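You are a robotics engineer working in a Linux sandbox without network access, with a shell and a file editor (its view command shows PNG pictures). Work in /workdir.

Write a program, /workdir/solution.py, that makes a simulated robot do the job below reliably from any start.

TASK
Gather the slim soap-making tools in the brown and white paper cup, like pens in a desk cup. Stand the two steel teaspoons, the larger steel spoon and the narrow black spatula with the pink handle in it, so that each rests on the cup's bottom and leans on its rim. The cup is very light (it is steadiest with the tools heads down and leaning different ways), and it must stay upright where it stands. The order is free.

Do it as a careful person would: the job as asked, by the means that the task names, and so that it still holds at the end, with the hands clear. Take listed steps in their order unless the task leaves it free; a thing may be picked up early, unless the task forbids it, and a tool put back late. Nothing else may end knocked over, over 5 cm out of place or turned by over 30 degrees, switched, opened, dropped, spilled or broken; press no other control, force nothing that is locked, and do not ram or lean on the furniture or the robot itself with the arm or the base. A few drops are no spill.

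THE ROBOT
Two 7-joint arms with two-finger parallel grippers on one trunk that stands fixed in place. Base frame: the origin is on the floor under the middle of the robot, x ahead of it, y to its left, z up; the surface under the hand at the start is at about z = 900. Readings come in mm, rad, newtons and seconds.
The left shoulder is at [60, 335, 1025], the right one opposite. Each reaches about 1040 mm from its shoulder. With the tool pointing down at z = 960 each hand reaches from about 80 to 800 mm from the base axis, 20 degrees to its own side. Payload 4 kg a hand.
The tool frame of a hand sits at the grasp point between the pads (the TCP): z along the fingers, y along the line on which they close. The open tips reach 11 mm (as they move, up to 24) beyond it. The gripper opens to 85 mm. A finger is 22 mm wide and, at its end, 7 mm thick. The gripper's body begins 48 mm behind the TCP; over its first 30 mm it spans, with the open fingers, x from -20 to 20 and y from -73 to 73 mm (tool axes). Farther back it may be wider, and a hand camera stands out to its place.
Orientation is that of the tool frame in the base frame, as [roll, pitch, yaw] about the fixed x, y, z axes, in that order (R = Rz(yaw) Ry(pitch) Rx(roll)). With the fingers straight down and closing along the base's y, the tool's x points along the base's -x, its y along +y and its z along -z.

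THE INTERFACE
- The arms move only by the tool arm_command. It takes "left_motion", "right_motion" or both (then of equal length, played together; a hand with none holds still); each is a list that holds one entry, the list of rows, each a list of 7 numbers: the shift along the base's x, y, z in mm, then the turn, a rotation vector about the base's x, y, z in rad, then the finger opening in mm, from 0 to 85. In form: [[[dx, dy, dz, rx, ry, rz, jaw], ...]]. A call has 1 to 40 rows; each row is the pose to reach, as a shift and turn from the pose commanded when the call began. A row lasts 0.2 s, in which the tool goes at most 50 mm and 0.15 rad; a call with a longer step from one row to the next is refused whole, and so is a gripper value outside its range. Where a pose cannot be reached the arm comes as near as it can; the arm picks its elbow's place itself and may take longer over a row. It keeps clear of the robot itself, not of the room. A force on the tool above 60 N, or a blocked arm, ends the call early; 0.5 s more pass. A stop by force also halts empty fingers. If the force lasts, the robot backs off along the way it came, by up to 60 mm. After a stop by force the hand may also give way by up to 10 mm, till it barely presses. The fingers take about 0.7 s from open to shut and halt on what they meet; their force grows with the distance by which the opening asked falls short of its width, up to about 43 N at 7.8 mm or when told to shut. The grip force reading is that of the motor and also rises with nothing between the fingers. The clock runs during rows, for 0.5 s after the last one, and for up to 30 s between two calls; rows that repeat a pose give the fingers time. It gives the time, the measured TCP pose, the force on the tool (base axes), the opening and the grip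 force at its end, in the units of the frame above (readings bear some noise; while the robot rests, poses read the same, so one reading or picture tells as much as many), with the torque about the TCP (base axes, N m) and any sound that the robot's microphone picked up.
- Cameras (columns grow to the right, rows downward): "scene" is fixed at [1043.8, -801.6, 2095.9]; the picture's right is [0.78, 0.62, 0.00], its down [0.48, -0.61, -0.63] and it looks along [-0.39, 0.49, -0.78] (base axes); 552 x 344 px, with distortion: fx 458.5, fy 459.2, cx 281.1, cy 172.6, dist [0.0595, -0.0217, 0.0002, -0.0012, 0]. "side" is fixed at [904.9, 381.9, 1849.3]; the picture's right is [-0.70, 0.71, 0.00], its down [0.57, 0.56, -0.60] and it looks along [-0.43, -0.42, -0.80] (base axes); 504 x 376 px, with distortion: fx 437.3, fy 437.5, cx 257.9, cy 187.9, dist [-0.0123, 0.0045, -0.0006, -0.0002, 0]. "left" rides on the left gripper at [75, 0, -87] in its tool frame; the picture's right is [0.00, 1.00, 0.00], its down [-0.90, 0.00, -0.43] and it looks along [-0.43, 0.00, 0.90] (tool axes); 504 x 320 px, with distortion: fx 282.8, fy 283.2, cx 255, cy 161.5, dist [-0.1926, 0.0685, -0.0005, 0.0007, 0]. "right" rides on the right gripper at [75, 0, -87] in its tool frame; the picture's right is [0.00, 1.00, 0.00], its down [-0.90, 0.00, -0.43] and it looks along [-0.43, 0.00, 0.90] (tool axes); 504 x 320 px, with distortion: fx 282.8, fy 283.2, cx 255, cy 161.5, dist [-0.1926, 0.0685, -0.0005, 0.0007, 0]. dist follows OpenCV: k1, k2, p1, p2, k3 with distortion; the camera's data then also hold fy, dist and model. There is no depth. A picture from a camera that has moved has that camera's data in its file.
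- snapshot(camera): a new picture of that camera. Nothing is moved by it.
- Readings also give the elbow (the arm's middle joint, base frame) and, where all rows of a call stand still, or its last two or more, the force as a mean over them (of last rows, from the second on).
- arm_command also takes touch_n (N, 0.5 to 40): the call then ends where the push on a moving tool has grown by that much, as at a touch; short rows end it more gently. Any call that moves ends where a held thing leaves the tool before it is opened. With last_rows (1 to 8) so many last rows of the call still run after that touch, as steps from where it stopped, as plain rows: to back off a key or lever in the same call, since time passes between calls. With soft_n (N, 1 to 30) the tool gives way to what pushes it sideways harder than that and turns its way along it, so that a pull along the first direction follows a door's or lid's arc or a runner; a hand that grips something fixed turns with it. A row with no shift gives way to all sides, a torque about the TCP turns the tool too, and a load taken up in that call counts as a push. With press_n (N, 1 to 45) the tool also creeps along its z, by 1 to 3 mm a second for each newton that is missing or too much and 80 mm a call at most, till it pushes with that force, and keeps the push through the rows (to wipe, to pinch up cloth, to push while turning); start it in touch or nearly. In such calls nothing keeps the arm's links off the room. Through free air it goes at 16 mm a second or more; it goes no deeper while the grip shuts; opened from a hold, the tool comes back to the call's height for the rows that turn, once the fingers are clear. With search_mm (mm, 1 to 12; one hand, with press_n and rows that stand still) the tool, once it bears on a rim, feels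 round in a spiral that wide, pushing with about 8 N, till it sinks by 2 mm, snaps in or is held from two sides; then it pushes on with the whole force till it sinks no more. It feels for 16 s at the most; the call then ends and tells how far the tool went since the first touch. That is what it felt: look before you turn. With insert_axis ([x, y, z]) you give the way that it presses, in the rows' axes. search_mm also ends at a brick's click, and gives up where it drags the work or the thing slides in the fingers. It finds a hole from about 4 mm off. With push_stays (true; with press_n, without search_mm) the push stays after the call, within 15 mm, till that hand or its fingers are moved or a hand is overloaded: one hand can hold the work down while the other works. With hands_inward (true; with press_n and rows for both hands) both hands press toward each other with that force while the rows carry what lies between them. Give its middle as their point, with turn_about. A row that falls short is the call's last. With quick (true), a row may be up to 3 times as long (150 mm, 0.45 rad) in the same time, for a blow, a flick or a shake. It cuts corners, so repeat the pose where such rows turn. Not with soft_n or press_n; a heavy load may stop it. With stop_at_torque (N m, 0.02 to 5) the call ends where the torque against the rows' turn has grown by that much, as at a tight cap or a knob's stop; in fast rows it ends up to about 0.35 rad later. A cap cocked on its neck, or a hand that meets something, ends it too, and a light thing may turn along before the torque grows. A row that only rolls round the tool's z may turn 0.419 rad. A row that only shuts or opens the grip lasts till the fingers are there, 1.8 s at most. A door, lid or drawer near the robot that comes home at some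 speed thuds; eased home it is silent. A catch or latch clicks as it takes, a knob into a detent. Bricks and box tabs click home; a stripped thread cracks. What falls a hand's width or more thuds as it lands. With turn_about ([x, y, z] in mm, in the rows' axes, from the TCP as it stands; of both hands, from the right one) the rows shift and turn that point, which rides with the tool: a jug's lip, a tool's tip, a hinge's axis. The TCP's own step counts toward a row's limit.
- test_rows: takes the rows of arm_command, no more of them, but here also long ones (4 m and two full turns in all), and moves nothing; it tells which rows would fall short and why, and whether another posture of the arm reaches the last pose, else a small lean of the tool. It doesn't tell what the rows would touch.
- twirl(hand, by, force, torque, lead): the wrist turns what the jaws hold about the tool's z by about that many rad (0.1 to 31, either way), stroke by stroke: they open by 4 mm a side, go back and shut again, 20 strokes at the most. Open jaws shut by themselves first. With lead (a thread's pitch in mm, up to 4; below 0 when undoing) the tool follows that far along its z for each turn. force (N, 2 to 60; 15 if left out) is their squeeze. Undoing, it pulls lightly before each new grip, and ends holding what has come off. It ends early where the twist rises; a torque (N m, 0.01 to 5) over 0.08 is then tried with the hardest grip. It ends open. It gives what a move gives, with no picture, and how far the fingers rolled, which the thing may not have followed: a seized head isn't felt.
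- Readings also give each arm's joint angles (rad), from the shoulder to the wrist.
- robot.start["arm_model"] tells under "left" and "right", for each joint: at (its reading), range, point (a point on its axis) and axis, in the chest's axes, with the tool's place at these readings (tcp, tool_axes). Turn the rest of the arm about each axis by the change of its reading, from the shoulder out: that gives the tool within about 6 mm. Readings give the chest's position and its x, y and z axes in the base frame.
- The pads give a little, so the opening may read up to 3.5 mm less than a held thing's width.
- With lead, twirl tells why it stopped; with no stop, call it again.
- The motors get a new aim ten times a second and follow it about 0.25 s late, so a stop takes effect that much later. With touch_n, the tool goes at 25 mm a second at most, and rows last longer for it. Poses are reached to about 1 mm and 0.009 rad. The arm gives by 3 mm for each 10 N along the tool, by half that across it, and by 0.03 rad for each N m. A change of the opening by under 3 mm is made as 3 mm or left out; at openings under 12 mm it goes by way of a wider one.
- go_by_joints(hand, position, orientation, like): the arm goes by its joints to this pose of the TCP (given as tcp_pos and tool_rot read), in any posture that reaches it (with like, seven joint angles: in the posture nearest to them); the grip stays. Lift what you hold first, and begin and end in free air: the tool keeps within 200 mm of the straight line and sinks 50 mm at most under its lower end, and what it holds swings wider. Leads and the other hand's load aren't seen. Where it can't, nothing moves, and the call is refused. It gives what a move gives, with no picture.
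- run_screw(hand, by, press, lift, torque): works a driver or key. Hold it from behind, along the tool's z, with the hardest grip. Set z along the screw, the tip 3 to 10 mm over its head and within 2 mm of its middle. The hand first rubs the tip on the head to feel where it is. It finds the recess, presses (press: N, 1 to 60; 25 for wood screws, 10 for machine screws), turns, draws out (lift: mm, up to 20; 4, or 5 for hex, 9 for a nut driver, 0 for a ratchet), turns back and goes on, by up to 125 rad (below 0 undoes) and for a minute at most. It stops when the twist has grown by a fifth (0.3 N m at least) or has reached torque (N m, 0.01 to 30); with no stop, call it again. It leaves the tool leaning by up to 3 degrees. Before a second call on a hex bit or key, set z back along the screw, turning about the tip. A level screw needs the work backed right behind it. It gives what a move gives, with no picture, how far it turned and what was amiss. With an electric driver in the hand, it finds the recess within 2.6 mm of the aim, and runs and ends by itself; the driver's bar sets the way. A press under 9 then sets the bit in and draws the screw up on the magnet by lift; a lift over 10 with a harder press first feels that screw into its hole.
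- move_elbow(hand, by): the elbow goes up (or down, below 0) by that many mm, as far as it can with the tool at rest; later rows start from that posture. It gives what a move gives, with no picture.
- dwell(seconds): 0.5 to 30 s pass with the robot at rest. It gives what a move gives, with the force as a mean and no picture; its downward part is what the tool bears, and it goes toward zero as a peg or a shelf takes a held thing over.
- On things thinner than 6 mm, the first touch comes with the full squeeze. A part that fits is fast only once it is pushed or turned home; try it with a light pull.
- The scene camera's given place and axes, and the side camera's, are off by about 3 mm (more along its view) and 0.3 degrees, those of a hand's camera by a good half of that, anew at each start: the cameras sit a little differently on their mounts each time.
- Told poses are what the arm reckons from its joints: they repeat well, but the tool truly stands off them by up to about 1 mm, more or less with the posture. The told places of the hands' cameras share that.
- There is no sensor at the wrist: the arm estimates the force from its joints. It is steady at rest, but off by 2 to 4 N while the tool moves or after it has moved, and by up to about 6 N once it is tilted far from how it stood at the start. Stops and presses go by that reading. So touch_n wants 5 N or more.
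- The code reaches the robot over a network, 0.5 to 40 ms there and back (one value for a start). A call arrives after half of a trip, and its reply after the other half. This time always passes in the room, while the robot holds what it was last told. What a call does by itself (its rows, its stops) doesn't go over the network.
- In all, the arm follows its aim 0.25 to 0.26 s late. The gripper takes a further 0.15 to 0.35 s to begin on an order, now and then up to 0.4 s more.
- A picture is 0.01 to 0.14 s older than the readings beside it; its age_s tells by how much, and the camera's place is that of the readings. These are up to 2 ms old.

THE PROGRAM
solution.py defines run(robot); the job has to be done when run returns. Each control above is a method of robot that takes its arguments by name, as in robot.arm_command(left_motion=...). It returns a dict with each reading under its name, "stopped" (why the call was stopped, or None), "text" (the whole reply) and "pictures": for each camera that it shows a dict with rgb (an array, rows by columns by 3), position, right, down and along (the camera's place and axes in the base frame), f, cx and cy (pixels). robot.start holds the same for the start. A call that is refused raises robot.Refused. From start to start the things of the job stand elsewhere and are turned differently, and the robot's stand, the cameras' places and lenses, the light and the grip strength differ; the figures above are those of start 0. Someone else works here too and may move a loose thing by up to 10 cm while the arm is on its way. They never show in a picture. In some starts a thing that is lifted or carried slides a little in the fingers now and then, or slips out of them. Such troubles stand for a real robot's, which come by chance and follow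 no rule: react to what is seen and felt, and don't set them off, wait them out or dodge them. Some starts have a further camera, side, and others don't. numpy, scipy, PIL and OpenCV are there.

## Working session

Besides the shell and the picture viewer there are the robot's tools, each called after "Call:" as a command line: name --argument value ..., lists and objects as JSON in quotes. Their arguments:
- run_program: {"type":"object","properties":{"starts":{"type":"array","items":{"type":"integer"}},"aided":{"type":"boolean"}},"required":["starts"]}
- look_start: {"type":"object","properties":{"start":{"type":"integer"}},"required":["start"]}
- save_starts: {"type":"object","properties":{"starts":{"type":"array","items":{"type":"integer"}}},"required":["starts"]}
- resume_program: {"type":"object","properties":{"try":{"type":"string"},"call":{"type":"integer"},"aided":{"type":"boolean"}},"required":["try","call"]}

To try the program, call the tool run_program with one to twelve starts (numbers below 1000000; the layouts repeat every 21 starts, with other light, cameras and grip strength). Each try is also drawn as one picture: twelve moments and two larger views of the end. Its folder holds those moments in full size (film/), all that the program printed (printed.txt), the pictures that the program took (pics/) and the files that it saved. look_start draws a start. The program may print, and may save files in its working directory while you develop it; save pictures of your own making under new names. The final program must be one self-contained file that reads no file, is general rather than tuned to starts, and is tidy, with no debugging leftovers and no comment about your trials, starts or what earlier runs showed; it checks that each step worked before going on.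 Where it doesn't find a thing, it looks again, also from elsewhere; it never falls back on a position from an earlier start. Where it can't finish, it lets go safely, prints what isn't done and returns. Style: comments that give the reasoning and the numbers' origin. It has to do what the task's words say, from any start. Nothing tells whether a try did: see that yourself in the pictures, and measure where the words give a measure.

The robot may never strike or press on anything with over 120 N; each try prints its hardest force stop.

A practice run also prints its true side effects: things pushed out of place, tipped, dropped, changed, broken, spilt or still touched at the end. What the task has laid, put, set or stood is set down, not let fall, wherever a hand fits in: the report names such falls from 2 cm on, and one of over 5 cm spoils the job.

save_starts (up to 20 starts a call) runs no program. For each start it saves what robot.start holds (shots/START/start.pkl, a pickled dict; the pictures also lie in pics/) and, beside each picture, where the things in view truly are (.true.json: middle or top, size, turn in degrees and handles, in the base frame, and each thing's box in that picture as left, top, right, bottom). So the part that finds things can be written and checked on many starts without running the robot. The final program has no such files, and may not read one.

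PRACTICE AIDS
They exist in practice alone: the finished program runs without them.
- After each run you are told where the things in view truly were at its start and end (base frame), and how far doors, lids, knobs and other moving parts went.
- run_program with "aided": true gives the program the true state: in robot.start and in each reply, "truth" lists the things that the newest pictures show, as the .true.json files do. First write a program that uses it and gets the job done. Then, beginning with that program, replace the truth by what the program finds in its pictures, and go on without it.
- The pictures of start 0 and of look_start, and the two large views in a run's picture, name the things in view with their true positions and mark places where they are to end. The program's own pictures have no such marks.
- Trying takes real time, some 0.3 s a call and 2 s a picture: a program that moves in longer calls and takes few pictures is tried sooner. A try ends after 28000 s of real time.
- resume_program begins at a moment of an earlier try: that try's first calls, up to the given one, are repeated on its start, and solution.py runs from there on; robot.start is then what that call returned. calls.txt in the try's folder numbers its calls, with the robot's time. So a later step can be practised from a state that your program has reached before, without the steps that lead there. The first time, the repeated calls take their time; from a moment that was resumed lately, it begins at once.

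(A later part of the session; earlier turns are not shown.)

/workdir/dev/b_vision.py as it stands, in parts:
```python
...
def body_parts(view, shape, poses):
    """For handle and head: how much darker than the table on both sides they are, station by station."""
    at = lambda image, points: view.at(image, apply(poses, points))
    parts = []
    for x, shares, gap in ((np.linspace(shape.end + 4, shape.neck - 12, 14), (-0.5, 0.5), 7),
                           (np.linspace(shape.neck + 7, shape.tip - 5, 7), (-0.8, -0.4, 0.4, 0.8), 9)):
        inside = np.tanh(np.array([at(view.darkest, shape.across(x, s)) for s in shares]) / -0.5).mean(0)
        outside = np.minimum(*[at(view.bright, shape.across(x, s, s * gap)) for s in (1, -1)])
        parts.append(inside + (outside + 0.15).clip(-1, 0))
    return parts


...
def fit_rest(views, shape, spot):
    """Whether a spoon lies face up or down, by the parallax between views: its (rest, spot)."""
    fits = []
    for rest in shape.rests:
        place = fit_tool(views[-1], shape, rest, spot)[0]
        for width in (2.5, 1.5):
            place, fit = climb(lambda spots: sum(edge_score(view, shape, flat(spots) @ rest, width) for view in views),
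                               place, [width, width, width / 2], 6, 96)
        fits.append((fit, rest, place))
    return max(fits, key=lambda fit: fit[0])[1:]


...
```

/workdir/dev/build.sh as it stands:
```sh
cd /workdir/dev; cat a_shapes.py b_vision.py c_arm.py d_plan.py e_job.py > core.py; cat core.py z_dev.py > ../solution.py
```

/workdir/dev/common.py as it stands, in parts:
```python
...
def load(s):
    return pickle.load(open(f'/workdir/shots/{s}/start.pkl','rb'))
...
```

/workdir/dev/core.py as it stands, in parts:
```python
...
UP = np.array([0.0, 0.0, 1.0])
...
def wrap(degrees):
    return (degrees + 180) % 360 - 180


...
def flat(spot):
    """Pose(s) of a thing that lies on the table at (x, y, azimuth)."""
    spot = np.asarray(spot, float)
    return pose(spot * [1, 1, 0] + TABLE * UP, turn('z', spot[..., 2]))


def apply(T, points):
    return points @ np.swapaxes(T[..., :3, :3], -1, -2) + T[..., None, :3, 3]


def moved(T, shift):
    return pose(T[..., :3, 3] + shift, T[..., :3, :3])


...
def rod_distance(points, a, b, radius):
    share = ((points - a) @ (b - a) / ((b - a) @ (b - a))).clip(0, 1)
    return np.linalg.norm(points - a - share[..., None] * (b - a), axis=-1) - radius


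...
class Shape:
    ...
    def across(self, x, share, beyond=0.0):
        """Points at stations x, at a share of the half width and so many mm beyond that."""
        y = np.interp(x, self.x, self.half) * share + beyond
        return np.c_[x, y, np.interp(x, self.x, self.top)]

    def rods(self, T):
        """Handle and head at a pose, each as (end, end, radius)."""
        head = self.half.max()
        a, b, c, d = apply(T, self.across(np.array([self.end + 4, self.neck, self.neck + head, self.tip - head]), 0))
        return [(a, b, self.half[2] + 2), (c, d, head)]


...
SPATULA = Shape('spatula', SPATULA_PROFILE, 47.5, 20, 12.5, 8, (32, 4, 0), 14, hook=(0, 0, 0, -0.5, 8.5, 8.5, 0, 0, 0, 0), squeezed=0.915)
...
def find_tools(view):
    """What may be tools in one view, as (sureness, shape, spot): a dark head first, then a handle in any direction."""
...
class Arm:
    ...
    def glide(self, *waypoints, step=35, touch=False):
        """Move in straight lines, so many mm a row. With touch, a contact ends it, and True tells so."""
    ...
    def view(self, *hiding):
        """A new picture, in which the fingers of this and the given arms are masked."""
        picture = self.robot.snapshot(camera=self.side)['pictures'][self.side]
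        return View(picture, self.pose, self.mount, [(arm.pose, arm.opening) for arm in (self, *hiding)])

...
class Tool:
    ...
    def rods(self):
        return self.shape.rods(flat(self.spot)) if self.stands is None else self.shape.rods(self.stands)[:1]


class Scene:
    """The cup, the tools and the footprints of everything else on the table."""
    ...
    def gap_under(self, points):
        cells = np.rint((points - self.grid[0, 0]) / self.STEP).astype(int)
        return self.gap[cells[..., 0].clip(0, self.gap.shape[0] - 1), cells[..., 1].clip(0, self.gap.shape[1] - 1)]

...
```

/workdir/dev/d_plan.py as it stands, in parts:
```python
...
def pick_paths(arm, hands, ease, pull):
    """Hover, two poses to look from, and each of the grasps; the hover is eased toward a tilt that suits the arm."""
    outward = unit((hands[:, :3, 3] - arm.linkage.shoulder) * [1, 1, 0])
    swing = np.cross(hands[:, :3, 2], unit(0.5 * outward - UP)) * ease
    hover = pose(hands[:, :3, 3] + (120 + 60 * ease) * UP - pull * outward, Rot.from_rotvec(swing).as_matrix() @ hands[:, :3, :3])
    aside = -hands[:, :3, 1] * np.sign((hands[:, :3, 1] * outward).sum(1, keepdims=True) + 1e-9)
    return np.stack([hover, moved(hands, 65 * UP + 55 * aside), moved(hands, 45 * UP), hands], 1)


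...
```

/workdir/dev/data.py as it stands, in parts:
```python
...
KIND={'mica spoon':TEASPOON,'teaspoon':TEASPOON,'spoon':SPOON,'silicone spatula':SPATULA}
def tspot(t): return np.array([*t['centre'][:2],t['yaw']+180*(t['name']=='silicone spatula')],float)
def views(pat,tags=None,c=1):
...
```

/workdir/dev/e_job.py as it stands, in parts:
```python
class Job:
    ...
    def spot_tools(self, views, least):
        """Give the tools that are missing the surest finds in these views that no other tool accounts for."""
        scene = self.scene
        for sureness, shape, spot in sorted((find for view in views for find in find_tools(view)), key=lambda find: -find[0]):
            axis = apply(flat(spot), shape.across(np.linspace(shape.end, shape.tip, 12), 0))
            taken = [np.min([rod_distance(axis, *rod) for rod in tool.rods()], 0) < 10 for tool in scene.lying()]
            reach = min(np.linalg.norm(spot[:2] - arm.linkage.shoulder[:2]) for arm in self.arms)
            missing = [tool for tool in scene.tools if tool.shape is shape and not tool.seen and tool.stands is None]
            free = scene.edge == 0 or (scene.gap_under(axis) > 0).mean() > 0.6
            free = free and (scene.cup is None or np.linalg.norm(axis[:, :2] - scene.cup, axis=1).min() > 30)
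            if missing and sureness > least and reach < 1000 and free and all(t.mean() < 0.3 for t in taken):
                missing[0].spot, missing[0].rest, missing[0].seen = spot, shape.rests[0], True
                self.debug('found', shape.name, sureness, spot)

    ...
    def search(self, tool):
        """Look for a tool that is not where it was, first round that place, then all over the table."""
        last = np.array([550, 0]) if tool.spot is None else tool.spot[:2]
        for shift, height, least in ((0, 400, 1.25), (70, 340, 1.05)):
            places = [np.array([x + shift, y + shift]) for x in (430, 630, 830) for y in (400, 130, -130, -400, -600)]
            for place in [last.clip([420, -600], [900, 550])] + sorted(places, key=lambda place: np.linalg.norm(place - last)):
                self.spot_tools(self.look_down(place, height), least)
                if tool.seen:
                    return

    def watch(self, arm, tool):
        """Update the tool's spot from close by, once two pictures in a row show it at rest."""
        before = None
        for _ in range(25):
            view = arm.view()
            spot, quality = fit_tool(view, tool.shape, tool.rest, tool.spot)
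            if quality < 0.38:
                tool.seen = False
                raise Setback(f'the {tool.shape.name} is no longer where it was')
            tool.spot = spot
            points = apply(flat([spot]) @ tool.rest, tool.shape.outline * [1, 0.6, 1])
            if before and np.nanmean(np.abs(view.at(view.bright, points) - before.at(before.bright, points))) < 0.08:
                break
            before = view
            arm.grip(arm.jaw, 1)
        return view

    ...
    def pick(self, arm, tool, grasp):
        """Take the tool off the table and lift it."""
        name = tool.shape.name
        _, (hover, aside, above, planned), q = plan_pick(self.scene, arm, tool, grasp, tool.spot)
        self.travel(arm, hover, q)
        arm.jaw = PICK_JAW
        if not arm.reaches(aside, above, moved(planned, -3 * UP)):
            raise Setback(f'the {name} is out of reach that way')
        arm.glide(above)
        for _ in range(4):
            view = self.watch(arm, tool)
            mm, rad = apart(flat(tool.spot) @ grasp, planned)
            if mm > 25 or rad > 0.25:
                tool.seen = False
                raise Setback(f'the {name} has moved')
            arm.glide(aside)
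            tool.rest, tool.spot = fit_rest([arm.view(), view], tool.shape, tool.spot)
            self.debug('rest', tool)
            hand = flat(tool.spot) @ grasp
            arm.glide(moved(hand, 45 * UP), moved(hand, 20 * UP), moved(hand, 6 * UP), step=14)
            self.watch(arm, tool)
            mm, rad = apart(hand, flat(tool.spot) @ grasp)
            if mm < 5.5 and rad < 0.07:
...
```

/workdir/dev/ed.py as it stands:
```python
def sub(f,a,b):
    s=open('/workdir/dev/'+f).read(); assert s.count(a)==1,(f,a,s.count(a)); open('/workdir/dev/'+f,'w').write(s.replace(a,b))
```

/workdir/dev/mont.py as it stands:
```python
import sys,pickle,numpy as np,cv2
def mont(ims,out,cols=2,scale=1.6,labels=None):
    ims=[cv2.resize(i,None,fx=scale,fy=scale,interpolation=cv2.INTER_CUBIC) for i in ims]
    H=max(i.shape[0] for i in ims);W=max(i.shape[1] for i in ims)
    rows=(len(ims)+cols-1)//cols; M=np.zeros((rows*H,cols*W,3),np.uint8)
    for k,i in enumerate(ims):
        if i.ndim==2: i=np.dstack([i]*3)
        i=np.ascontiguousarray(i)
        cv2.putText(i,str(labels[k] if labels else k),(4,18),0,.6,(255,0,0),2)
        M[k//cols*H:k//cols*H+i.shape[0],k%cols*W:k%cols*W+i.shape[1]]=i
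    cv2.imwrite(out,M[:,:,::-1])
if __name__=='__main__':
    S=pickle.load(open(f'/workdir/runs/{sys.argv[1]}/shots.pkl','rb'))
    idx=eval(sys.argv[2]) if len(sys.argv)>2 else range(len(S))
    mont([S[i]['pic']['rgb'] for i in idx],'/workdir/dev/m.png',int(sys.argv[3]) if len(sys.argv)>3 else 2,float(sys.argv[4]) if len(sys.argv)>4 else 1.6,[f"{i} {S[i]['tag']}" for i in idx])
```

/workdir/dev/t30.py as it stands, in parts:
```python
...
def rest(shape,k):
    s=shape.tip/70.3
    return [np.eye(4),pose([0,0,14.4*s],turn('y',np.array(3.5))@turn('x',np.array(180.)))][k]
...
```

```bash
cd /workdir/dev; cat t38.py; echo ------; cat t39.py; echo ------; cat data.py; echo -----; cat sm.py; echo ----; cat t37.py; ls ../runs | tail -30
```

```text
# sureness of true and false finds in look_down views
from data import *
import sys
TP=[];FP=[];MISS=[]
for r,i,s,sh,v in views(sys.argv[1],['look_down']):
    if i<14 and (len(sys.argv)>2 or i%3): continue
    T=[t for t in sh['truth'] or [] if t['name'] in KIND]; F=find_tools(v)
    for t in T:
        if t['centre'][2]>925: continue
        sh_=KIND[t['name']]; sp=tspot(t); uv=v.project(apply(flat(sp),sh_.outline))
        if not np.isfinite(v.pixels(v.bright,uv[None])).all(): continue
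        m=[f[0] for f in F if f[1] is sh_ and np.linalg.norm(f[2][:2]-sp[:2])<9 and abs(wrap(f[2][2]-sp[2]))<9]
        TP.append((round(max(m,default=0),2),t['tilt'],t['name'][:4],r[-2:],i))
    for f in F:
        if f[0]>.85 and not any(KIND[t['name']] is f[1] and np.linalg.norm(f[2][:2]-t['centre'][:2])<12 for t in T):
            near=min([(round(np.linalg.norm(f[2][:2]-t['centre'][:2])),t['name'][:4]) for t in T],default=None)
            FP.append((round(f[0],2),f[1].name[:4],f[2].round().tolist(),near,r[-2:],i))
print('TP',len(TP),sorted(TP)[:30]); print('down',[t for t in sorted(TP) if t[1]>90]); print('FP',len(FP)); [print('  ',f) for f in sorted(FP,key=lambda f:-f[0])[:22]]
------
from data import *
ims=[];L=[]
for r,i,s,sh,v in views('024_start31',['look_down']):
    if i not in (22,38,39,91,112,113,128,129): continue
    t=[t for t in sh['truth'] if t['name']=='mica spoon'][0]; sp=tspot(t); u=v.project(np.array([t['centre']],float))[0].astype(int)
    o=[]
    for rest in TEASPOON.rests:
        p,q=fit_tool(v,TEASPOON,rest,sp,1.5); o+=[round(q,2),round(float(body_score(v,TEASPOON,flat([p])@rest)[0]),2)]
    print(i,t['tilt'],o,[round(float(seen_mean(x)[0]),2) for x in body_parts(v,TEASPOON,flat([p])@rest)])
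    im=np.pad(v.lens['rgb'],((70,70),(70,70),(0,0)))[u[1]:u[1]+140,u[0]:u[0]+140]; ims.append(im); L.append(i)
mont(ims,'m.png',4,2.5,L)
------
import glob,os,pickle,numpy as np,time,warnings
from common import load,truth,shots
from mont import mont
exec(open('/workdir/dev/core.py').read())
np.set_printoptions(precision=2,suppress=True,linewidth=200)
def hand_of(st,h): return pose(st[h+'_tcp_pos'],Rot.from_euler('xyz',st[h+'_tool_rot']).as_matrix())
_c={}
def cal(s,h):
    if (s,h) not in _c:
        st=load(s); _c[s,h]=fit_mount(st['pictures'][h],hand_of(st,h),st[h+'_opening'])
    return _c[s,h]
KIND={'mica spoon':TEASPOON,'teaspoon':TEASPOON,'spoon':SPOON,'silicone spatula':SPATULA}
def tspot(t): return np.array([*t['centre'][:2],t['yaw']+180*(t['name']=='silicone spatula')],float)
def views(pat,tags=None,c=1):
    for run in sorted(glob.glob('/workdir/runs/'+pat)):
        if not os.path.exists(run+'/shots.pkl'): continue
        s=int(run.split('start')[1])
        for sh in shots(os.path.basename(run)):
            if 'mounts' in sh:
                for h,m in sh['mounts'].items(): _c[s,h]=m
                break
        for i,sh in enumerate(shots(os.path.basename(run))):
            h=sh['cam']
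            if tags and sh['tag'] not in tags: continue
            fing=[(hand_of(sh['st'],a),sh['st'][a+'_opening']) for a in ('left','right') if a==h or sh['tag'] in('held','over','after')]
            v=View(sh['pic'],hand_of(sh['st'],h),cal(s,h) if c else CAMERA_PLACE,fing) if h in('left','right') else View(sh['pic'])
            yield os.path.basename(run),i,s,sh,v
def draw(v,items,k=2,rgb=None):
    im=cv2.resize(v.lens['rgb'],None,fx=k,fy=k,interpolation=cv2.INTER_CUBIC)
    m=cv2.resize(np.isnan(v.bright).astype(np.uint8),None,fx=k,fy=k,interpolation=cv2.INTER_NEAREST)>0
    im[m]=im[m]//2+[0,0,60]
    for P,col in items:
        for u in (v.project(P).reshape(-1,2)+.5)*k: cv2.circle(im,(int(u[0]),int(u[1])),1,col,-1)
    return im
-----
# compact summary of run logs
import sys,glob,re,numpy as np
def vec(s): return np.array([float(x) for x in s.split()])
for d in sorted(glob.glob('/workdir/runs/'+sys.argv[1])):
    try: L=open(d+'/log.txt').read().splitlines()
    except Exception: continue
    print('==',d.split('/')[-1],next((l[l.find('cup'):] for l in L if ' END ' in l),'')[:170].replace('foot','f'))
    q=[float(l.split(' q ')[1].split()[0]) for l in L if '  watch [' in l]; out=[]
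    found=[float(re.search(r' (\d\.\d+) \[',l).group(1)) for l in L if l.split()[1:2]==['found']]
    for l in L:
        w=l.split(); tag=w[1] if len(w)>1 else ''
        Es=re.findall(r'E \[([^\]]*)\] tilt (-?[\d.]+)',l); E=vec(Es[-1][0]) if Es else None
        flag=tag in('setback','REFUSED','TEST','again','missed','laid') or 'Traceback' in l or 'Error' in l
        flag|=tag=='STOP' and 'changed by as much' not in l and 'left the tool' not in l
        flag|=tag=='route' and float(w[3])>8
        flag|=tag=='fill' and (w[-2]=='True' or float(re.search(r' (\d+\.\d+|inf) ',l[7:]).group(1))>4)
        flag|=tag=='rest' and 'true' in l and (w[2]=='down')!=(int(w[4])>90)
        flag|=tag in('held','taken') and E is not None and (abs(E[0])>5 or abs(E[1])>3 or abs(float(Es[-1][1]))>5)
        flag|=tag in('over','down') and E is not None and (abs(E[0])>3.5 or abs(E[1])>3.5 or abs(E[2])>3.5)
        flag|=tag=='down' and float(w[2])>2.5
        flag|=tag=='after' and float(w[2])<.17
        flag|=tag=='cup' and (float(re.search(r'\] ([-\d.]+)',l).group(1))<.75 or 'err' in l and np.abs(vec(l.split('err [')[1].split(']')[0])).max()>3.5)
        flag|=tag=='touch' and abs(float(w[2])+.8)>1.6
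        if flag: print('   ',re.sub(' +',' ',l.split('[array')[0].split('@')[0])[:150])
    print('    minq %.2f minfound %.2f'%(min(q,default=0),min(found,default=0)),'afters',[float(l.split()[2]) for l in L if ' after ' in l])
----
# face up/down margins; wrong-place quality
from data import *
import sys
SH={'teaspoon':TEASPOON,'larger spoon':SPOON,'spatula':SPATULA}
prev=None; rng=np.random.default_rng(0); W={}; M=[]
for r,i,s,sh,v in views(sys.argv[1],['watch','rest']):
    if 'shape' not in sh: continue
    shape=SH[sh['shape']]; ts=[t for t in sh['truth'] or [] if KIND.get(t['name']) is shape]
    if sh['tag']=='watch':
        prev=v,sh
        if rng.random()<.3:
            a=rng.uniform(0,360); W.setdefault(shape.name,[]).append(fit_tool(v,shape,np.eye(4),sh['guess']+np.r_[rng.uniform(35,80)*heading(a)[:2],rng.normal()*20])[1])
        continue
    if shape is SPATULA or not ts: continue
    t=min(ts,key=lambda t:np.linalg.norm(t['centre'][:2]-sh['guess'][:2])); vs=[v,prev[0]]; f=[]
    for rest in shape.rests:
        place=fit_tool(vs[-1],shape,rest,prev[1]['guess'])[0]
        for width in (2.5,1.5): place,fit=climb(lambda p:sum(edge_score(x,shape,flat(p)@rest,width) for x in vs),place,[width,width,width/2],6,96)
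        f.append(fit)
    M.append((t['tilt'],round(f[0]-f[1],3),r[-2:],i))
print('up',sorted(m[1] for m in M if m[0]<90)); print('down',[m for m in M if m[0]>90])
for k,w in W.items(): print(k,np.sort(w)[::-1][:14],len(w))
017_start11
017_start12
017_start13
017_start16
017_start6
017_start9
018_start12
018_start16
019_start12
019_start16
020_start12
020_start16
021_start13
021_start9
022_start11
022_start12
022_start16
022_start3
023_start22
023_start25
023_start27
023_start28
023_start35
023_start36
023_start39
023_start40
024_start26
024_start29
024_start31
024_start38
```

```bash
cd /workdir/dev; cp b_vision.py b_vision.bak; (time python3 t38.py '024*' 1) 2>&1 | cut -c1-900 > /tmp/a.txt &
cd /workdir/dev; (time python3 t38.py '022*' 1) 2>&1 | cut -c1-900 > /tmp/b.txt; wait; head -14 /tmp/a.txt; head -14 /tmp/b.txt
```

```text
TP 71 [(0.95, 13, 'mica', '31', 112), (0.97, 13, 'mica', '31', 113), (1.01, 13, 'mica', '31', 128), (1.04, 176, 'mica', '31', 38), (1.05, 13, 'mica', '31', 117), (1.05, 176, 'mica', '31', 26), (1.07, 176, 'mica', '31', 22), (1.07, 176, 'mica', '31', 46), (1.08, 176, 'mica', '31', 39), (1.08, 176, 'mica', '31', 55), (1.08, 176, 'mica', '31', 78), (1.08, 176, 'mica', '31', 79), (1.09, 176, 'teas', '31', 75), (1.1, 176, 'mica', '31', 28), (1.1, 176, 'mica', '31', 75), (1.1, 176, 'mica', '31', 76), (1.1, 176, 'teas', '31', 76), (1.12, 176, 'mica', '31', 56), (1.14, 176, 'mica', '31', 24), (1.14, 176, 'mica', '31', 91), (1.15, 13, 'mica', '31', 116), (1.16, 176, 'mica', '31', 27), (1.16, 176, 'teas', '31', 91), (1.17, 176, 'mica', '31', 81), (1.2, 176, 'mica', '31', 23), (1.21, 176, 'teas', '31', 80), (1.22, 176, 'mica', '31', 77), (1.23, 150, 'mica', '38', 31), (1.24, 150, 'teas', '31', 55),
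down [(1.04, 176, 'mica', '31', 38), (1.05, 176, 'mica', '31', 26), (1.07, 176, 'mica', '31', 22), (1.07, 176, 'mica', '31', 46), (1.08, 176, 'mica', '31', 39), (1.08, 176, 'mica', '31', 55), (1.08, 176, 'mica', '31', 78), (1.08, 176, 'mica', '31', 79), (1.09, 176, 'teas', '31', 75), (1.1, 176, 'mica', '31', 28), (1.1, 176, 'mica', '31', 75), (1.1, 176, 'mica', '31', 76), (1.1, 176, 'teas', '31', 76), (1.12, 176, 'mica', '31', 56), (1.14, 176, 'mica', '31', 24), (1.14, 176, 'mica', '31', 91), (1.16, 176, 'mica', '31', 27), (1.16, 176, 'teas', '31', 91), (1.17, 176, 'mica', '31', 81), (1.2, 176, 'mica', '31', 23), (1.21, 176, 'teas', '31', 80), (1.22, 176, 'mica', '31', 77), (1.23, 150, 'mica', '38', 31), (1.24, 150, 'teas', '31', 55), (1.27, 150, 'teas', '31', 56), (1.37, 177, 'spoo', '29', 68), (1.39, 177, 'spoo', '38', 74), (1.41, 150, 'mica', '38', 22), (1.41, 177, 'spoo', '26', 70), 
FP 107
   (1.37, 'teas', [478.0, 15.0, 84.0], (14, 'spoo'), '26', 70)
   (1.33, 'teas', [546.0, -11.0, 310.0], (18, 'spoo'), '29', 68)
   (1.28, 'teas', [496.0, -11.0, 307.0], (19, 'spoo'), '38', 74)
   (1.22, 'teas', [433.0, -347.0, 142.0], (16, 'spoo'), '31', 86)
   (1.22, 'spat', [590.0, -176.0, 10.0], (26, 'sili'), '31', 122)
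   (1.21, 'teas', [466.0, -372.0, 328.0], (26, 'spoo'), '31', 86)
   (1.21, 'larg', [849.0, -880.0, 43.0], (661, 'spoo'), '31', 90)
   (1.2, 'teas', [467.0, -372.0, 329.0], (26, 'spoo'), '31', 32)
   (1.18, 'teas', [433.0, -348.0, 142.0], (15, 'spoo'), '31', 32)
   (1.14, 'teas', [859.0, -877.0, 42.0], (665, 'spoo'), '31', 37)
   (1.14, 'teas', [459.0, -367.0, 330.0], (17, 'spoo'), '31', 123)
TP 23 [(0.99, 0, 'teas', '12', 28), (1.05, 0, 'teas', '12', 29), (1.12, 0, 'mica', '12', 42), (1.15, 0, 'mica', '12', 28), (1.17, 0, 'mica', '12', 29), (1.19, 0, 'teas', '12', 21), (1.24, 0, 'mica', '12', 33), (1.24, 0, 'spoo', '16', 31), (1.26, 13, 'mica', '16', 22), (1.31, 0, 'mica', '12', 30), (1.39, 18, 'teas', '16', 51), (1.41, 3, 'teas', 't3', 20), (1.44, 5, 'mica', '12', 21), (1.48, 18, 'teas', '12', 42), (1.51, 3, 'mica', '12', 63), (1.54, 0, 'teas', '12', 33), (1.55, 0, 'mica', '16', 31), (1.59, 0, 'mica', 't3', 20), (1.59, 0, 'spoo', 't3', 20), (1.69, 4, 'spoo', 't3', 59), (1.71, 14, 'spoo', 't3', 75), (1.73, 14, 'spoo', 't3', 66), (1.99, 0, 'sili', '12', 63)]
down []
FP 31
   (1.33, 'teas', [598.0, -67.0, 165.0], (26, 'spoo'), 't3', 66)
   (1.3, 'teas', [579.0, -193.0, 184.0], (28, 'spoo'), 't3', 20)
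   (1.29, 'teas', [604.0, -54.0, 140.0], (25, 'spoo'), 't3', 59)
   (1.28, 'teas', [554.0, -30.0, 164.0], (25, 'spoo'), 't3', 75)
   (1.21, 'spat', [588.0, -309.0, 329.0], (26, 'sili'), 't3', 75)
   (1.13, 'teas', [629.0, -185.0, 15.0], (23, 'spoo'), 't3', 20)
   (1.12, 'teas', [642.0, -78.0, 347.0], (20, 'spoo'), 't3', 66)
   (1.03, 'teas', [483.0, -310.0, 128.0], (25, 'spoo'), '12', 33)
   (1.03, 'teas', [632.0, -78.0, 318.0], (11, 'spoo'), 't3', 59)
   (1.02, 'larg', [654.0, -2.0, 357.0], (16, 'mica'), 't3', 20)
   (1.0, 'larg', [769.0, 294.0, 185.0], (388, 'mica'), '12', 30)
```

```bash
cd /workdir/dev; python3 - <<'E'
from ed import sub
sub('b_vision.py','''    """For handle and head: how much darker than the table on both sides they are, station by station."""
    at = lambda image, points: view.at(image, apply(poses, points))
    parts = []
    for x, shares, gap in ((np.linspace(shape.end + 4, shape.neck - 12, 14), (-0.5, 0.5), 7),
                           (np.linspace(shape.neck + 7, shape.tip - 5, 7), (-0.8, -0.4, 0.4, 0.8), 9)):
        inside = np.tanh(np.array([at(view.darkest, shape.across(x, s)) for s in shares]) / -0.5).mean(0)
        outside = np.minimum(*[at(view.bright, shape.across(x, s, s * gap)) for s in (1, -1)])
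        parts.append(inside + (outside + 0.15).clip(-1, 0))
    return parts
''','''    """For handle and head: how much they stand out from the table on both sides, station by station."""
    at = lambda image, points: view.at(image, apply(poses, points))
    parts = []
    for x, shares, gap in ((np.linspace(shape.end + 4, shape.neck - 12, 14), (-0.5, 0.5), 7),
                           (np.linspace(shape.neck + 7, shape.tip - 5, 7), (-0.8, -0.4, 0.4, 0.8), 9)):
        inside = np.tanh(np.array([at(view.darkest, shape.across(x, s)) for s in shares]) / -0.5).mean(0)
        sides = [at(view.bright, shape.across(x, s, s * gap)) for s in (1, -1)]
        glint = np.tanh((at(view.bright, shape.across(x, 0)) - np.maximum(*sides).clip(0)) / 0.4)
        parts.append((inside if parts else np.maximum(inside, glint)) + (np.minimum(*sides) + 0.15).clip(-1, 0))
    return parts
''')
E
sh build.sh; (time python3 t38.py '024*' 1) 2>&1 | cut -c1-700 > /tmp/a.txt &
cd /workdir/dev; sleep 2; (time python3 t38.py '022*' 1) 2>&1 | cut -c1-700 > /tmp/b.txt; wait; head -14 /tmp/a.txt; head -14 /tmp/b.txt
```

```text
TP 71 [(1.04, 176, 'mica', '31', 38), (1.05, 13, 'mica', '31', 117), (1.05, 176, 'mica', '31', 26), (1.07, 176, 'mica', '31', 22), (1.07, 176, 'mica', '31', 46), (1.08, 176, 'mica', '31', 39), (1.08, 176, 'mica', '31', 55), (1.08, 176, 'mica', '31', 78), (1.08, 176, 'mica', '31', 79), (1.1, 176, 'mica', '31', 28), (1.1, 176, 'mica', '31', 75), (1.1, 176, 'mica', '31', 76), (1.12, 176, 'mica', '31', 56), (1.12, 176, 'teas', '31', 76), (1.14, 176, 'mica', '31', 24), (1.14, 176, 'mica', '31', 91), (1.16, 176, 'mica', '31', 27), (1.17, 176, 'mica', '31', 81), (1.19, 176, 'teas', '31', 75), (1.2, 176, 'mica', '31', 23), (1.2, 176, 'teas', '31', 91), (1.21, 13, 'mica', '31', 116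), (1.21, 176, 'tea
down [(1.04, 176, 'mica', '31', 38), (1.05, 176, 'mica', '31', 26), (1.07, 176, 'mica', '31', 22), (1.07, 176, 'mica', '31', 46), (1.08, 176, 'mica', '31', 39), (1.08, 176, 'mica', '31', 55), (1.08, 176, 'mica', '31', 78), (1.08, 176, 'mica', '31', 79), (1.1, 176, 'mica', '31', 28), (1.1, 176, 'mica', '31', 75), (1.1, 176, 'mica', '31', 76), (1.12, 176, 'mica', '31', 56), (1.12, 176, 'teas', '31', 76), (1.14, 176, 'mica', '31', 24), (1.14, 176, 'mica', '31', 91), (1.16, 176, 'mica', '31', 27), (1.17, 176, 'mica', '31', 81), (1.19, 176, 'teas', '31', 75), (1.2, 176, 'mica', '31', 23), (1.2, 176, 'teas', '31', 91), (1.21, 176, 'teas', '31', 80), (1.22, 176, 'mica', '31', 77), (1.23, 150, 'mica
FP 116
   (1.37, 'teas', [478.0, 15.0, 84.0], (14, 'spoo'), '26', 70)
   (1.33, 'teas', [546.0, -11.0, 310.0], (18, 'spoo'), '29', 68)
   (1.28, 'teas', [496.0, -11.0, 307.0], (19, 'spoo'), '38', 74)
   (1.25, 'spat', [593.0, -176.0, 10.0], (24, 'sili'), '31', 33)
   (1.25, 'spat', [592.0, -176.0, 10.0], (25, 'sili'), '31', 85)
   (1.23, 'spat', [590.0, -176.0, 10.0], (26, 'sili'), '31', 122)
   (1.22, 'teas', [433.0, -347.0, 142.0], (16, 'spoo'), '31', 86)
   (1.21, 'teas', [466.0, -372.0, 328.0], (26, 'spoo'), '31', 86)
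   (1.2, 'teas', [467.0, -372.0, 329.0], (26, 'spoo'), '31', 32)
   (1.2, 'larg', [849.0, -881.0, 45.0], (661, 'spoo'), '31', 90)
   (1.18, 'teas', [433.0, -348.0, 142.0], (15, 'spoo'), '31', 32)
TP 23 [(1.0, 0, 'teas', '12', 28), (1.06, 0, 'teas', '12', 29), (1.11, 0, 'mica', '12', 42), (1.19, 0, 'teas', '12', 21), (1.24, 0, 'spoo', '16', 31), (1.28, 0, 'mica', '12', 33), (1.28, 13, 'mica', '16', 22), (1.35, 0, 'mica', '12', 30), (1.37, 0, 'mica', '12', 28), (1.39, 18, 'teas', '16', 51), (1.42, 0, 'mica', '12', 29), (1.44, 5, 'mica', '12', 21), (1.51, 3, 'mica', '12', 63), (1.53, 18, 'teas', '12', 42), (1.54, 0, 'teas', '12', 33), (1.55, 0, 'mica', '16', 31), (1.56, 3, 'teas', 't3', 20), (1.59, 0, 'mica', 't3', 20), (1.59, 0, 'spoo', 't3', 20), (1.69, 4, 'spoo', 't3', 59), (1.71, 14, 'spoo', 't3', 75), (1.73, 14, 'spoo', 't3', 66), (1.99, 0, 'sili', '12', 63)]
down []
FP 32
   (1.33, 'teas', [598.0, -67.0, 165.0], (26, 'spoo'), 't3', 66)
   (1.3, 'teas', [579.0, -193.0, 184.0], (28, 'spoo'), 't3', 20)
   (1.29, 'teas', [604.0, -54.0, 140.0], (25, 'spoo'), 't3', 59)
   (1.28, 'teas', [554.0, -30.0, 164.0], (25, 'spoo'), 't3', 75)
   (1.21, 'spat', [588.0, -309.0, 329.0], (26, 'sili'), 't3', 75)
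   (1.13, 'teas', [629.0, -185.0, 15.0], (23, 'spoo'), 't3', 20)
   (1.12, 'teas', [642.0, -78.0, 347.0], (20, 'spoo'), 't3', 66)
   (1.04, 'larg', [654.0, -2.0, 357.0], (16, 'mica'), 't3', 20)
   (1.03, 'teas', [483.0, -310.0, 128.0], (25, 'spoo'), '12', 33)
   (1.03, 'larg', [569.0, 23.0, 65.0], (19, 'mica'), '16', 31)
   (1.03, 'teas', [632.0, -78.0, 318.0], (11, 'spoo'), 't3', 59)
```

```bash
cd /workdir/dev; cat > t40.py <<'E'
# false finds that survive the filters, and true finds, in all look_down views of search phases + survey
from data import *
import sys
TP=[];FP=[]
for r,i,s,sh,v in views(sys.argv[1],['look_down']):
    sc=pickle.load(open(f'/workdir/runs/{r}/scene.pkl','rb')); S=Scene(); S.gap=sc['gap']; S.edge=sc['edge']
    if i<14 and i%int(sys.argv[2]): continue
    T=[t for t in sh['truth'] or [] if t['name'] in KIND]; F=find_tools(v)
    for f in F:
        shape,spot=f[1:]
        axis = apply(flat(spot), shape.across(np.linspace(shape.end, shape.tip, 12), 0))
        if any(KIND[t['name']] is shape and np.linalg.norm(spot[:2]-t['centre'][:2])<12 and abs(wrap(spot[2]-tspot(t)[2]))<10 for t in T): continue
        taken=[np.min([rod_distance(axis,*rod) for rod in KIND[t['name']].rods(flat(tspot(t)))],0)<10 for t in T if t['centre'][2]<925]
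        reach=min(np.linalg.norm(spot[:2]-[60,y]) for y in (335,-335))
        free=(S.gap_under(axis)>0).mean()>.6 and np.linalg.norm(axis[:,:2]-sc['cup'],axis=1).min()>30
        if f[0]>.7 and reach<1000 and free and all(t.mean()<.3 for t in taken):
            FP.append((round(f[0],2),shape.name[:4],spot.round().tolist(),r[-2:],i,round(float(S.gap_under(axis).mean())),round(np.linalg.norm(axis[:,:2]-sc['cup'],axis=1).min())))
print('FP',len(FP)); [print('  ',f) for f in sorted(FP,key=lambda f:-f[0])[:16]]
E
(time python3 t40.py '024*' 4) 2>&1 | cut -c1-700 > /tmp/a.txt &
cd /workdir/dev; (time python3 t40.py '02[23]*' 4) 2>&1 | cut -c1-700 > /tmp/b.txt; wait; head -18 /tmp/a.txt; head -18 /tmp/b.txt
```

```text
FP 32
   (1.2, 'larg', [849.0, -881.0, 45.0], '31', 90, 99, 834)
   (1.14, 'teas', [859.0, -877.0, 42.0], '31', 37, 99, 847)
   (1.02, 'teas', [870.0, -870.0, 42.0], '31', 127, 95, 845)
   (1.01, 'teas', [870.0, -870.0, 42.0], '31', 90, 95, 845)
   (1.0, 'spat', [863.0, -880.0, 40.0], '31', 37, 88, 844)
   (0.96, 'spat', [863.0, -881.0, 41.0], '31', 90, 89, 842)
   (0.95, 'teas', [988.0, 439.0, 187.0], '31', 119, 50, 628)
   (0.95, 'spat', [861.0, -883.0, 41.0], '31', 127, 89, 843)
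   (0.89, 'teas', [939.0, 441.0, 183.0], '31', 119, 44, 605)
   (0.88, 'teas', [939.0, 439.0, 181.0], '31', 4, 42, 605)
   (0.88, 'teas', [940.0, 442.0, 183.0], '31', 25, 45, 606)
   (0.86, 'teas', [938.0, 441.0, 183.0], '31', 82, 43, 604)
   (0.85, 'teas', [624.0, -176.0, 137.0], '26', 97, 63, 37)
   (0.84, 'teas', [986.0, 441.0, 184.0], '31', 82, 52, 631)
   (0.82, 'teas', [696.0, 723.0, -7.0], '31', 26, 142, 806)
   (0.82, 'larg', [954.0, 434.0, 189.0], '31', 119, 42, 585)

FP 12
   (0.78, 'larg', [501.0, 736.0, -9.0], '16', 0, 50, 754)
   (0.77, 'larg', [489.0, 738.0, -10.0], '12', 0, 92, 632)
   (0.77, 'teas', [670.0, 547.0, 180.0], '28', 4, 20, 573)
   (0.76, 'larg', [507.0, 718.0, -7.0], '28', 0, 118, 749)
   (0.76, 'larg', [492.0, 734.0, -10.0], '35', 0, 91, 629)
   (0.75, 'teas', [535.0, 723.0, -8.0], '39', 0, 42, 952)
   (0.74, 'teas', [918.0, 430.0, 1.0], '35', 4, 31, 310)
   (0.73, 'teas', [524.0, 729.0, 1.0], '11', 0, 32, 718)
   (0.72, 'teas', [915.0, 432.0, 2.0], '12', 4, 34, 332)
   (0.72, 'teas', [530.0, 751.0, -0.0], 't3', 0, 266, 796)
   (0.71, 'teas', [534.0, 747.0, -0.0], '22', 0, 93, 598)
   (0.71, 'teas', [666.0, 550.0, 181.0], '25', 4, 7, 608)

real	0m49.132s
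user	0m48.055s
sys	0m0.641s
```

```bash
cd /workdir/dev; python3 - <<'E'
from ed import sub
sub('e_job.py',"((0, 400, 1.25), (70, 340, 1.05))","((0, 400, 1.15), (70, 340, 0.95))")
sub('e_job.py',"and reach < 1000 and free","and reach < 1000 and abs(spot[1]) < 800 and free")
sub('e_job.py',"if quality < 0.38:","if quality < (0.28 if tool.shape is SPATULA else 0.38):")
sub('b_vision.py',"        fits.append((fit, rest, place))","        fits.append((fit - 0.04 * rest[2, 2] / 2, rest, place))")
sub('d_plan.py',"moved(hands, 65 * UP + 55 * aside)","moved(hands, 100 * UP + 70 * aside)")
sub('e_job.py',"""        arm.glide(above)
        for _ in range(4):""","""        arm.glide(above)
        tool.seen = False
        for _ in range(4):""")
sub('e_job.py',"""            if mm > 25 or rad > 0.25:
                tool.seen = False
""","""            if mm > 25 or rad > 0.25:
""")
sub('e_job.py',"""            if quality < (0.28 if tool.shape is SPATULA else 0.38):
                tool.seen = False
""","""            if quality < (0.28 if tool.shape is SPATULA else 0.38):
""")
E
sh build.sh; grep -n "seen" e_job.py | head -30; cat t31.py
```

```text
71:            missing = [tool for tool in scene.tools if tool.shape is shape and not tool.seen and tool.stands is None]
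75:                missing[0].spot, missing[0].rest, missing[0].seen = spot, shape.rests[0], True
93:            raise Setback('the cup is not to be seen')
103:                if tool.seen:
146:        tool.seen = False
192:        arm.tool, tool.spot, tool.seen = None, spot, False
275:            if tool.seen:
345:                    if not tool.seen and not tool.lost and tool.stands is None:
347:                        tool.lost = not tool.seen
348:                if not any(tool.seen for tool in tools):
384:            print('Not done: the cup is not seen standing upright.')
# offline planning dry run on all layouts, with true places and the clutter map of a run where there is one
from data import *
import sys,json
class R: pass
def setup(s):
    r=R(); r.start=load(s); job=Job(r); sc=job.scene; T={}
    for f in glob.glob(f'/workdir/shots/{s}/pics/*.true.json'):
        d=json.load(open(f)); d=d if isinstance(d,list) else d.get('things',d)
        for t in d: T[t['name']]=t
    sc.cup=np.array(T['used paper cup']['centre'][:2],float)
    for tool,n in zip(sc.tools,KIND): tool.spot=tspot(T[n]); tool.seen=True
    p=sorted(glob.glob(f'/workdir/runs/*_start{s}/scene.pkl'))
    if p: d=pickle.load(open(p[-1],'rb')); sc.gap,sc.edge=d['gap'],d['edge']
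    else: sc.map_clutter([View(r.start['pictures'][c]) for c in('scene','side')])
    return job,bool(p)
def put(arm,T,q): arm.pose,arm.joints=T,q
def park(arm):
    side=np.sign(arm.linkage.shoulder[1]); homes=pose([370,470*side,1200],pointing(np.arange(0,360,30.0),0)); q,st=arm.linkage.postures(homes)
    i,k=np.unravel_index((st+.3*np.abs(q-arm.joints).sum(-1)).argmin(),st.shape); lack=plan_route(job.scene,arm,q[i,k])[0]; put(arm,homes[i],q[i,k]); return lack
if __name__=='__main__':
  for s in eval(sys.argv[1]):
    job,m=setup(s); sc=job.scene; t0=time.time(); lay=plan_layout(sc,job.arms); print(s,'map' if m else '',sc.cup,'backs',[int(x[0].back) for x in lay],'%.1fs'%(time.time()-t0))
    for a in job.arms: park(a)
    for slots in lay:
        t0=time.time(); holds={a:hold_cost(sc,a.other,slots) for a in job.arms}
        picks=[(*best_pick(sc,a,t),a,t) for t in sc.lying() if t.shape is slots[0].shape for a in job.arms]
        c,g,A,tool=min(picks,key=lambda p:p[0]+holds[p[2]]); B=A.other; o=f'   {tool.shape.name[:4]} {A.side[0]} pick {c:.1f} (best {min(p[0] for p in picks):.1f}) t{np.degrees(np.arcsin(g[0,2])):.0f} c{np.sign(g[0,0]):.0f} hold {holds[A]:.1f}'
        if np.isfinite(c):
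            L=[park(B)]; _,path,q=plan_pick(sc,A,tool,g,tool.spot); put(A,path[0],q); A.opening=6; A.take(tool,g,np.eye(4))
            c,M,gb,qa,qb=plan_meeting(sc,A,slots)
            if np.isfinite(c):
                o+=f' | meet {c:.1f} {M[:3,3].round()} az{bearing(M[:3,0]):.0f} p{np.degrees(np.arcsin(-M[2,0])):.0f} phi{bearing(gb[:3,2]):.0f}'
                L+=[plan_route(sc,A,qa)[0]]; put(A,M@g,qa); L+=[plan_route(sc,B,qb)[0]]; put(B,M@gb,qb); A.tool=None; B.opening=3; B.take(tool,gb,np.eye(4)); A.opening=26
                q,st=A.linkage.postures(backed(A.pose,60)); put(A,backed(A.pose,60),q[np.abs(q-A.joints).sum(-1).argmin()]); L+=[park(A)]
                c,slot,q=plan_entries(sc,B,slots,[gb])[0]; L+=[plan_route(sc,B,q)[0]]; put(B,slot.way_in(sc.cup)[0]@gb,q)
                c,look,q=plan_watch(sc,A,slot); d=apply(look,CAMERA_PLACE[None])[0]-np.r_[sc.cup,1012]
                o+=f' | eye {c:.1f} off{wrap(bearing(-d)-slot.back):.0f} e{np.degrees(np.arcsin(unit(d)[2])):.0f} d{np.linalg.norm(d):.0f}'; L+=[plan_route(sc,A,q)[0]]; put(A,look,q)
                o+=' lack '+str([int(l) for l in L]) if max(L)>1 else ''
            A.tool=B.tool=None
        tool.stands=slots[0].leaning(sc.cup); tool.seen=False; print(o,'%.0fs'%(time.time()-t0),flush=True)
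```

```bash
cd /workdir/dev; python3 - <<'E'
from ed import sub
sub('b_vision.py',"fit - 0.04 * rest[2, 2] / 2","fit - 0.015 * rest[2, 2]")
E
sh build.sh; (python3 t31.py "range(0,11)" > /tmp/a.txt 2>&1 &  python3 t31.py "range(11,21)" > /tmp/b.txt 2>&1; wait); cat /tmp/a.txt /tmp/b.txt | grep -v "^   " | wc -l; cat /tmp/a.txt /tmp/b.txt | awk '/^[0-9]/{s=$1} /pick/{ if ($4>2.5 || /lack/) print s, $0}' | cut -c1-170
```

```text
21
1    spat r pick 8.8 (best 8.8) t-54 c-1 hold 0.2 | meet 1.8 [ 520.    0. 1000.] az-100 p30 phi45 | eye 1.9 off0 e37 d270 1s
4    teas l pick 0.1 (best 0.1) t-1 c-1 hold 0.1 | meet 1.0 [ 520.  -60. 1006.] az180 p70 phi-55 | eye 2.5 off6 e42 d330 lack [0, 0, 0, 12, 0, 0] 2s
4    teas l pick 8.2 (best 8.2) t-12 c1 hold 0.2 | meet 1.4 [ 520.  -60. 1000.] az160 p50 phi-55 | eye 2.6 off-9 e44 d330 2s
6    teas r pick 9.8 (best 9.8) t54 c1 hold 1.0 | meet 16.2 [ 460. -120. 1006.] az-40 p70 phi-45 | eye 2.4 off-150 e37 d270 1s
7    teas l pick 5.4 (best 5.4) t-1 c-1 hold 0.1 | meet 1.3 [ 460.  120. 1006.] az80 p70 phi-55 | eye 3.0 off20 e40 d400 1s
9    teas l pick 4.7 (best 4.7) t-54 c-1 hold 0.1 | meet 1.6 [ 520.   60. 1000.] az120 p30 phi-55 | eye 2.6 off3 e46 d330 1s
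13    teas l pick 0.1 (best 0.1) t-1 c-1 hold 2.5 | meet 3.5 [ 520.    0. 1006.] az180 p70 phi-65 | eye 2.1 off-5 e40 d270 lack [0, 0, 0, 3, 0, 0] 2s
14    teas l pick 0.1 (best 0.1) t-1 c-1 hold 2.4 | meet 3.3 [ 520.    0. 1006.] az180 p70 phi-75 | eye 2.0 off15 e37 d270 lack [0, 0, 0, 12, 0, 0] 2s
14    teas l pick 0.3 (best 0.3) t-1 c-1 hold 0.1 | meet 1.0 [ 520.    0. 1006.] az180 p70 phi-55 | eye 2.5 off3 e46 d330 lack [0, 0, 0, 5, 0, 0] 2s
15    teas l pick 5.6 (best 5.6) t-1 c-1 hold 0.8 | meet 1.5 [ 460.    0. 1000.] az40 p10 phi55 | eye 2.7 off180 e37 d400 1s
16    teas l pick 0.1 (best 0.1) t-1 c-1 hold 1.2 | meet 2.1 [ 520.    0. 1006.] az180 p70 phi-75 | eye 2.1 off18 e38 d270 lack [0, 0, 0, 11, 0, 0] 2s
17    teas l pick 3.9 (best 3.9) t-1 c-1 hold 0.2 | meet 1.0 [ 520.    0. 1000.] az140 p30 phi-55 | eye 2.7 off4 e50 d330 1s
19    teas r pick 2.7 (best 2.7) t-54 c-1 hold 1.1 | meet 2.7 [ 520.  120. 1000.] az-40 p10 phi-75 | eye 3.1 off159 e42 d400 2s
```

```bash
cd /workdir/dev; cp core.py /tmp/core_new.py; sed -i 's/100 \* UP + 70 \* aside/65 * UP + 55 * aside/' core.py; (python3 t31.py "[1,4,6,7]" > /tmp/a2.txt 2>&1 &  python3 t31.py "[9,15,17,19]" > /tmp/b2.txt 2>&1; wait); cat /tmp/a2.txt /tmp/b2.txt | awk '/^[0-9]/{s=$1} /pick/{ if ($4>1.5 ) print s, $0}' | cut -c1-170; sh build.sh
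```

```text
1    spat r pick 8.8 (best 8.8) t-54 c-1 hold 0.2 | meet 1.8 [ 520.    0. 1000.] az-100 p30 phi45 | eye 1.9 off0 e37 d270 1s
4    teas l pick 8.1 (best 7.9) t-54 c-1 hold 0.2 | meet 1.7 [ 520. -120. 1000.] az120 p30 phi-55 | eye 2.6 off-9 e44 d330 lack [0, 1, 0, 0, 0, 0] 2s
6    teas r pick 14.0 (best 14.0) t54 c1 hold 1.0 | meet 16.2 [ 460. -120. 1006.] az-40 p70 phi-45 | eye 2.4 off-150 e37 d270 1s
7    teas l pick 5.4 (best 5.4) t-1 c-1 hold 0.1 | meet 1.3 [ 460.  120. 1006.] az80 p70 phi-55 | eye 3.0 off20 e40 d400 1s
9    teas l pick 4.7 (best 4.7) t-54 c-1 hold 0.1 | meet 1.6 [ 520.   60. 1000.] az120 p30 phi-55 | eye 2.6 off3 e46 d330 1s
15    teas l pick 5.6 (best 5.6) t-1 c-1 hold 0.8 | meet 1.5 [ 460.    0. 1000.] az40 p10 phi55 | eye 2.7 off180 e37 d400 1s
15    spat l pick 1.8 (best 0.1) t-54 c-1 hold 0.4 | meet 1.8 [ 460.  -60. 1000.] az180 p30 phi-65 | eye 2.3 off15 e37 d270 2s
17    teas l pick 3.1 (best 3.1) t12 c-1 hold 0.2 | meet 0.9 [ 520.    0. 1000.] az160 p50 phi-55 | eye 2.7 off4 e50 d330 1s
19    teas r pick 2.7 (best 2.7) t-54 c-1 hold 1.1 | meet 2.7 [ 520.  120. 1000.] az-40 p10 phi-75 | eye 3.1 off159 e42 d400 2s
```

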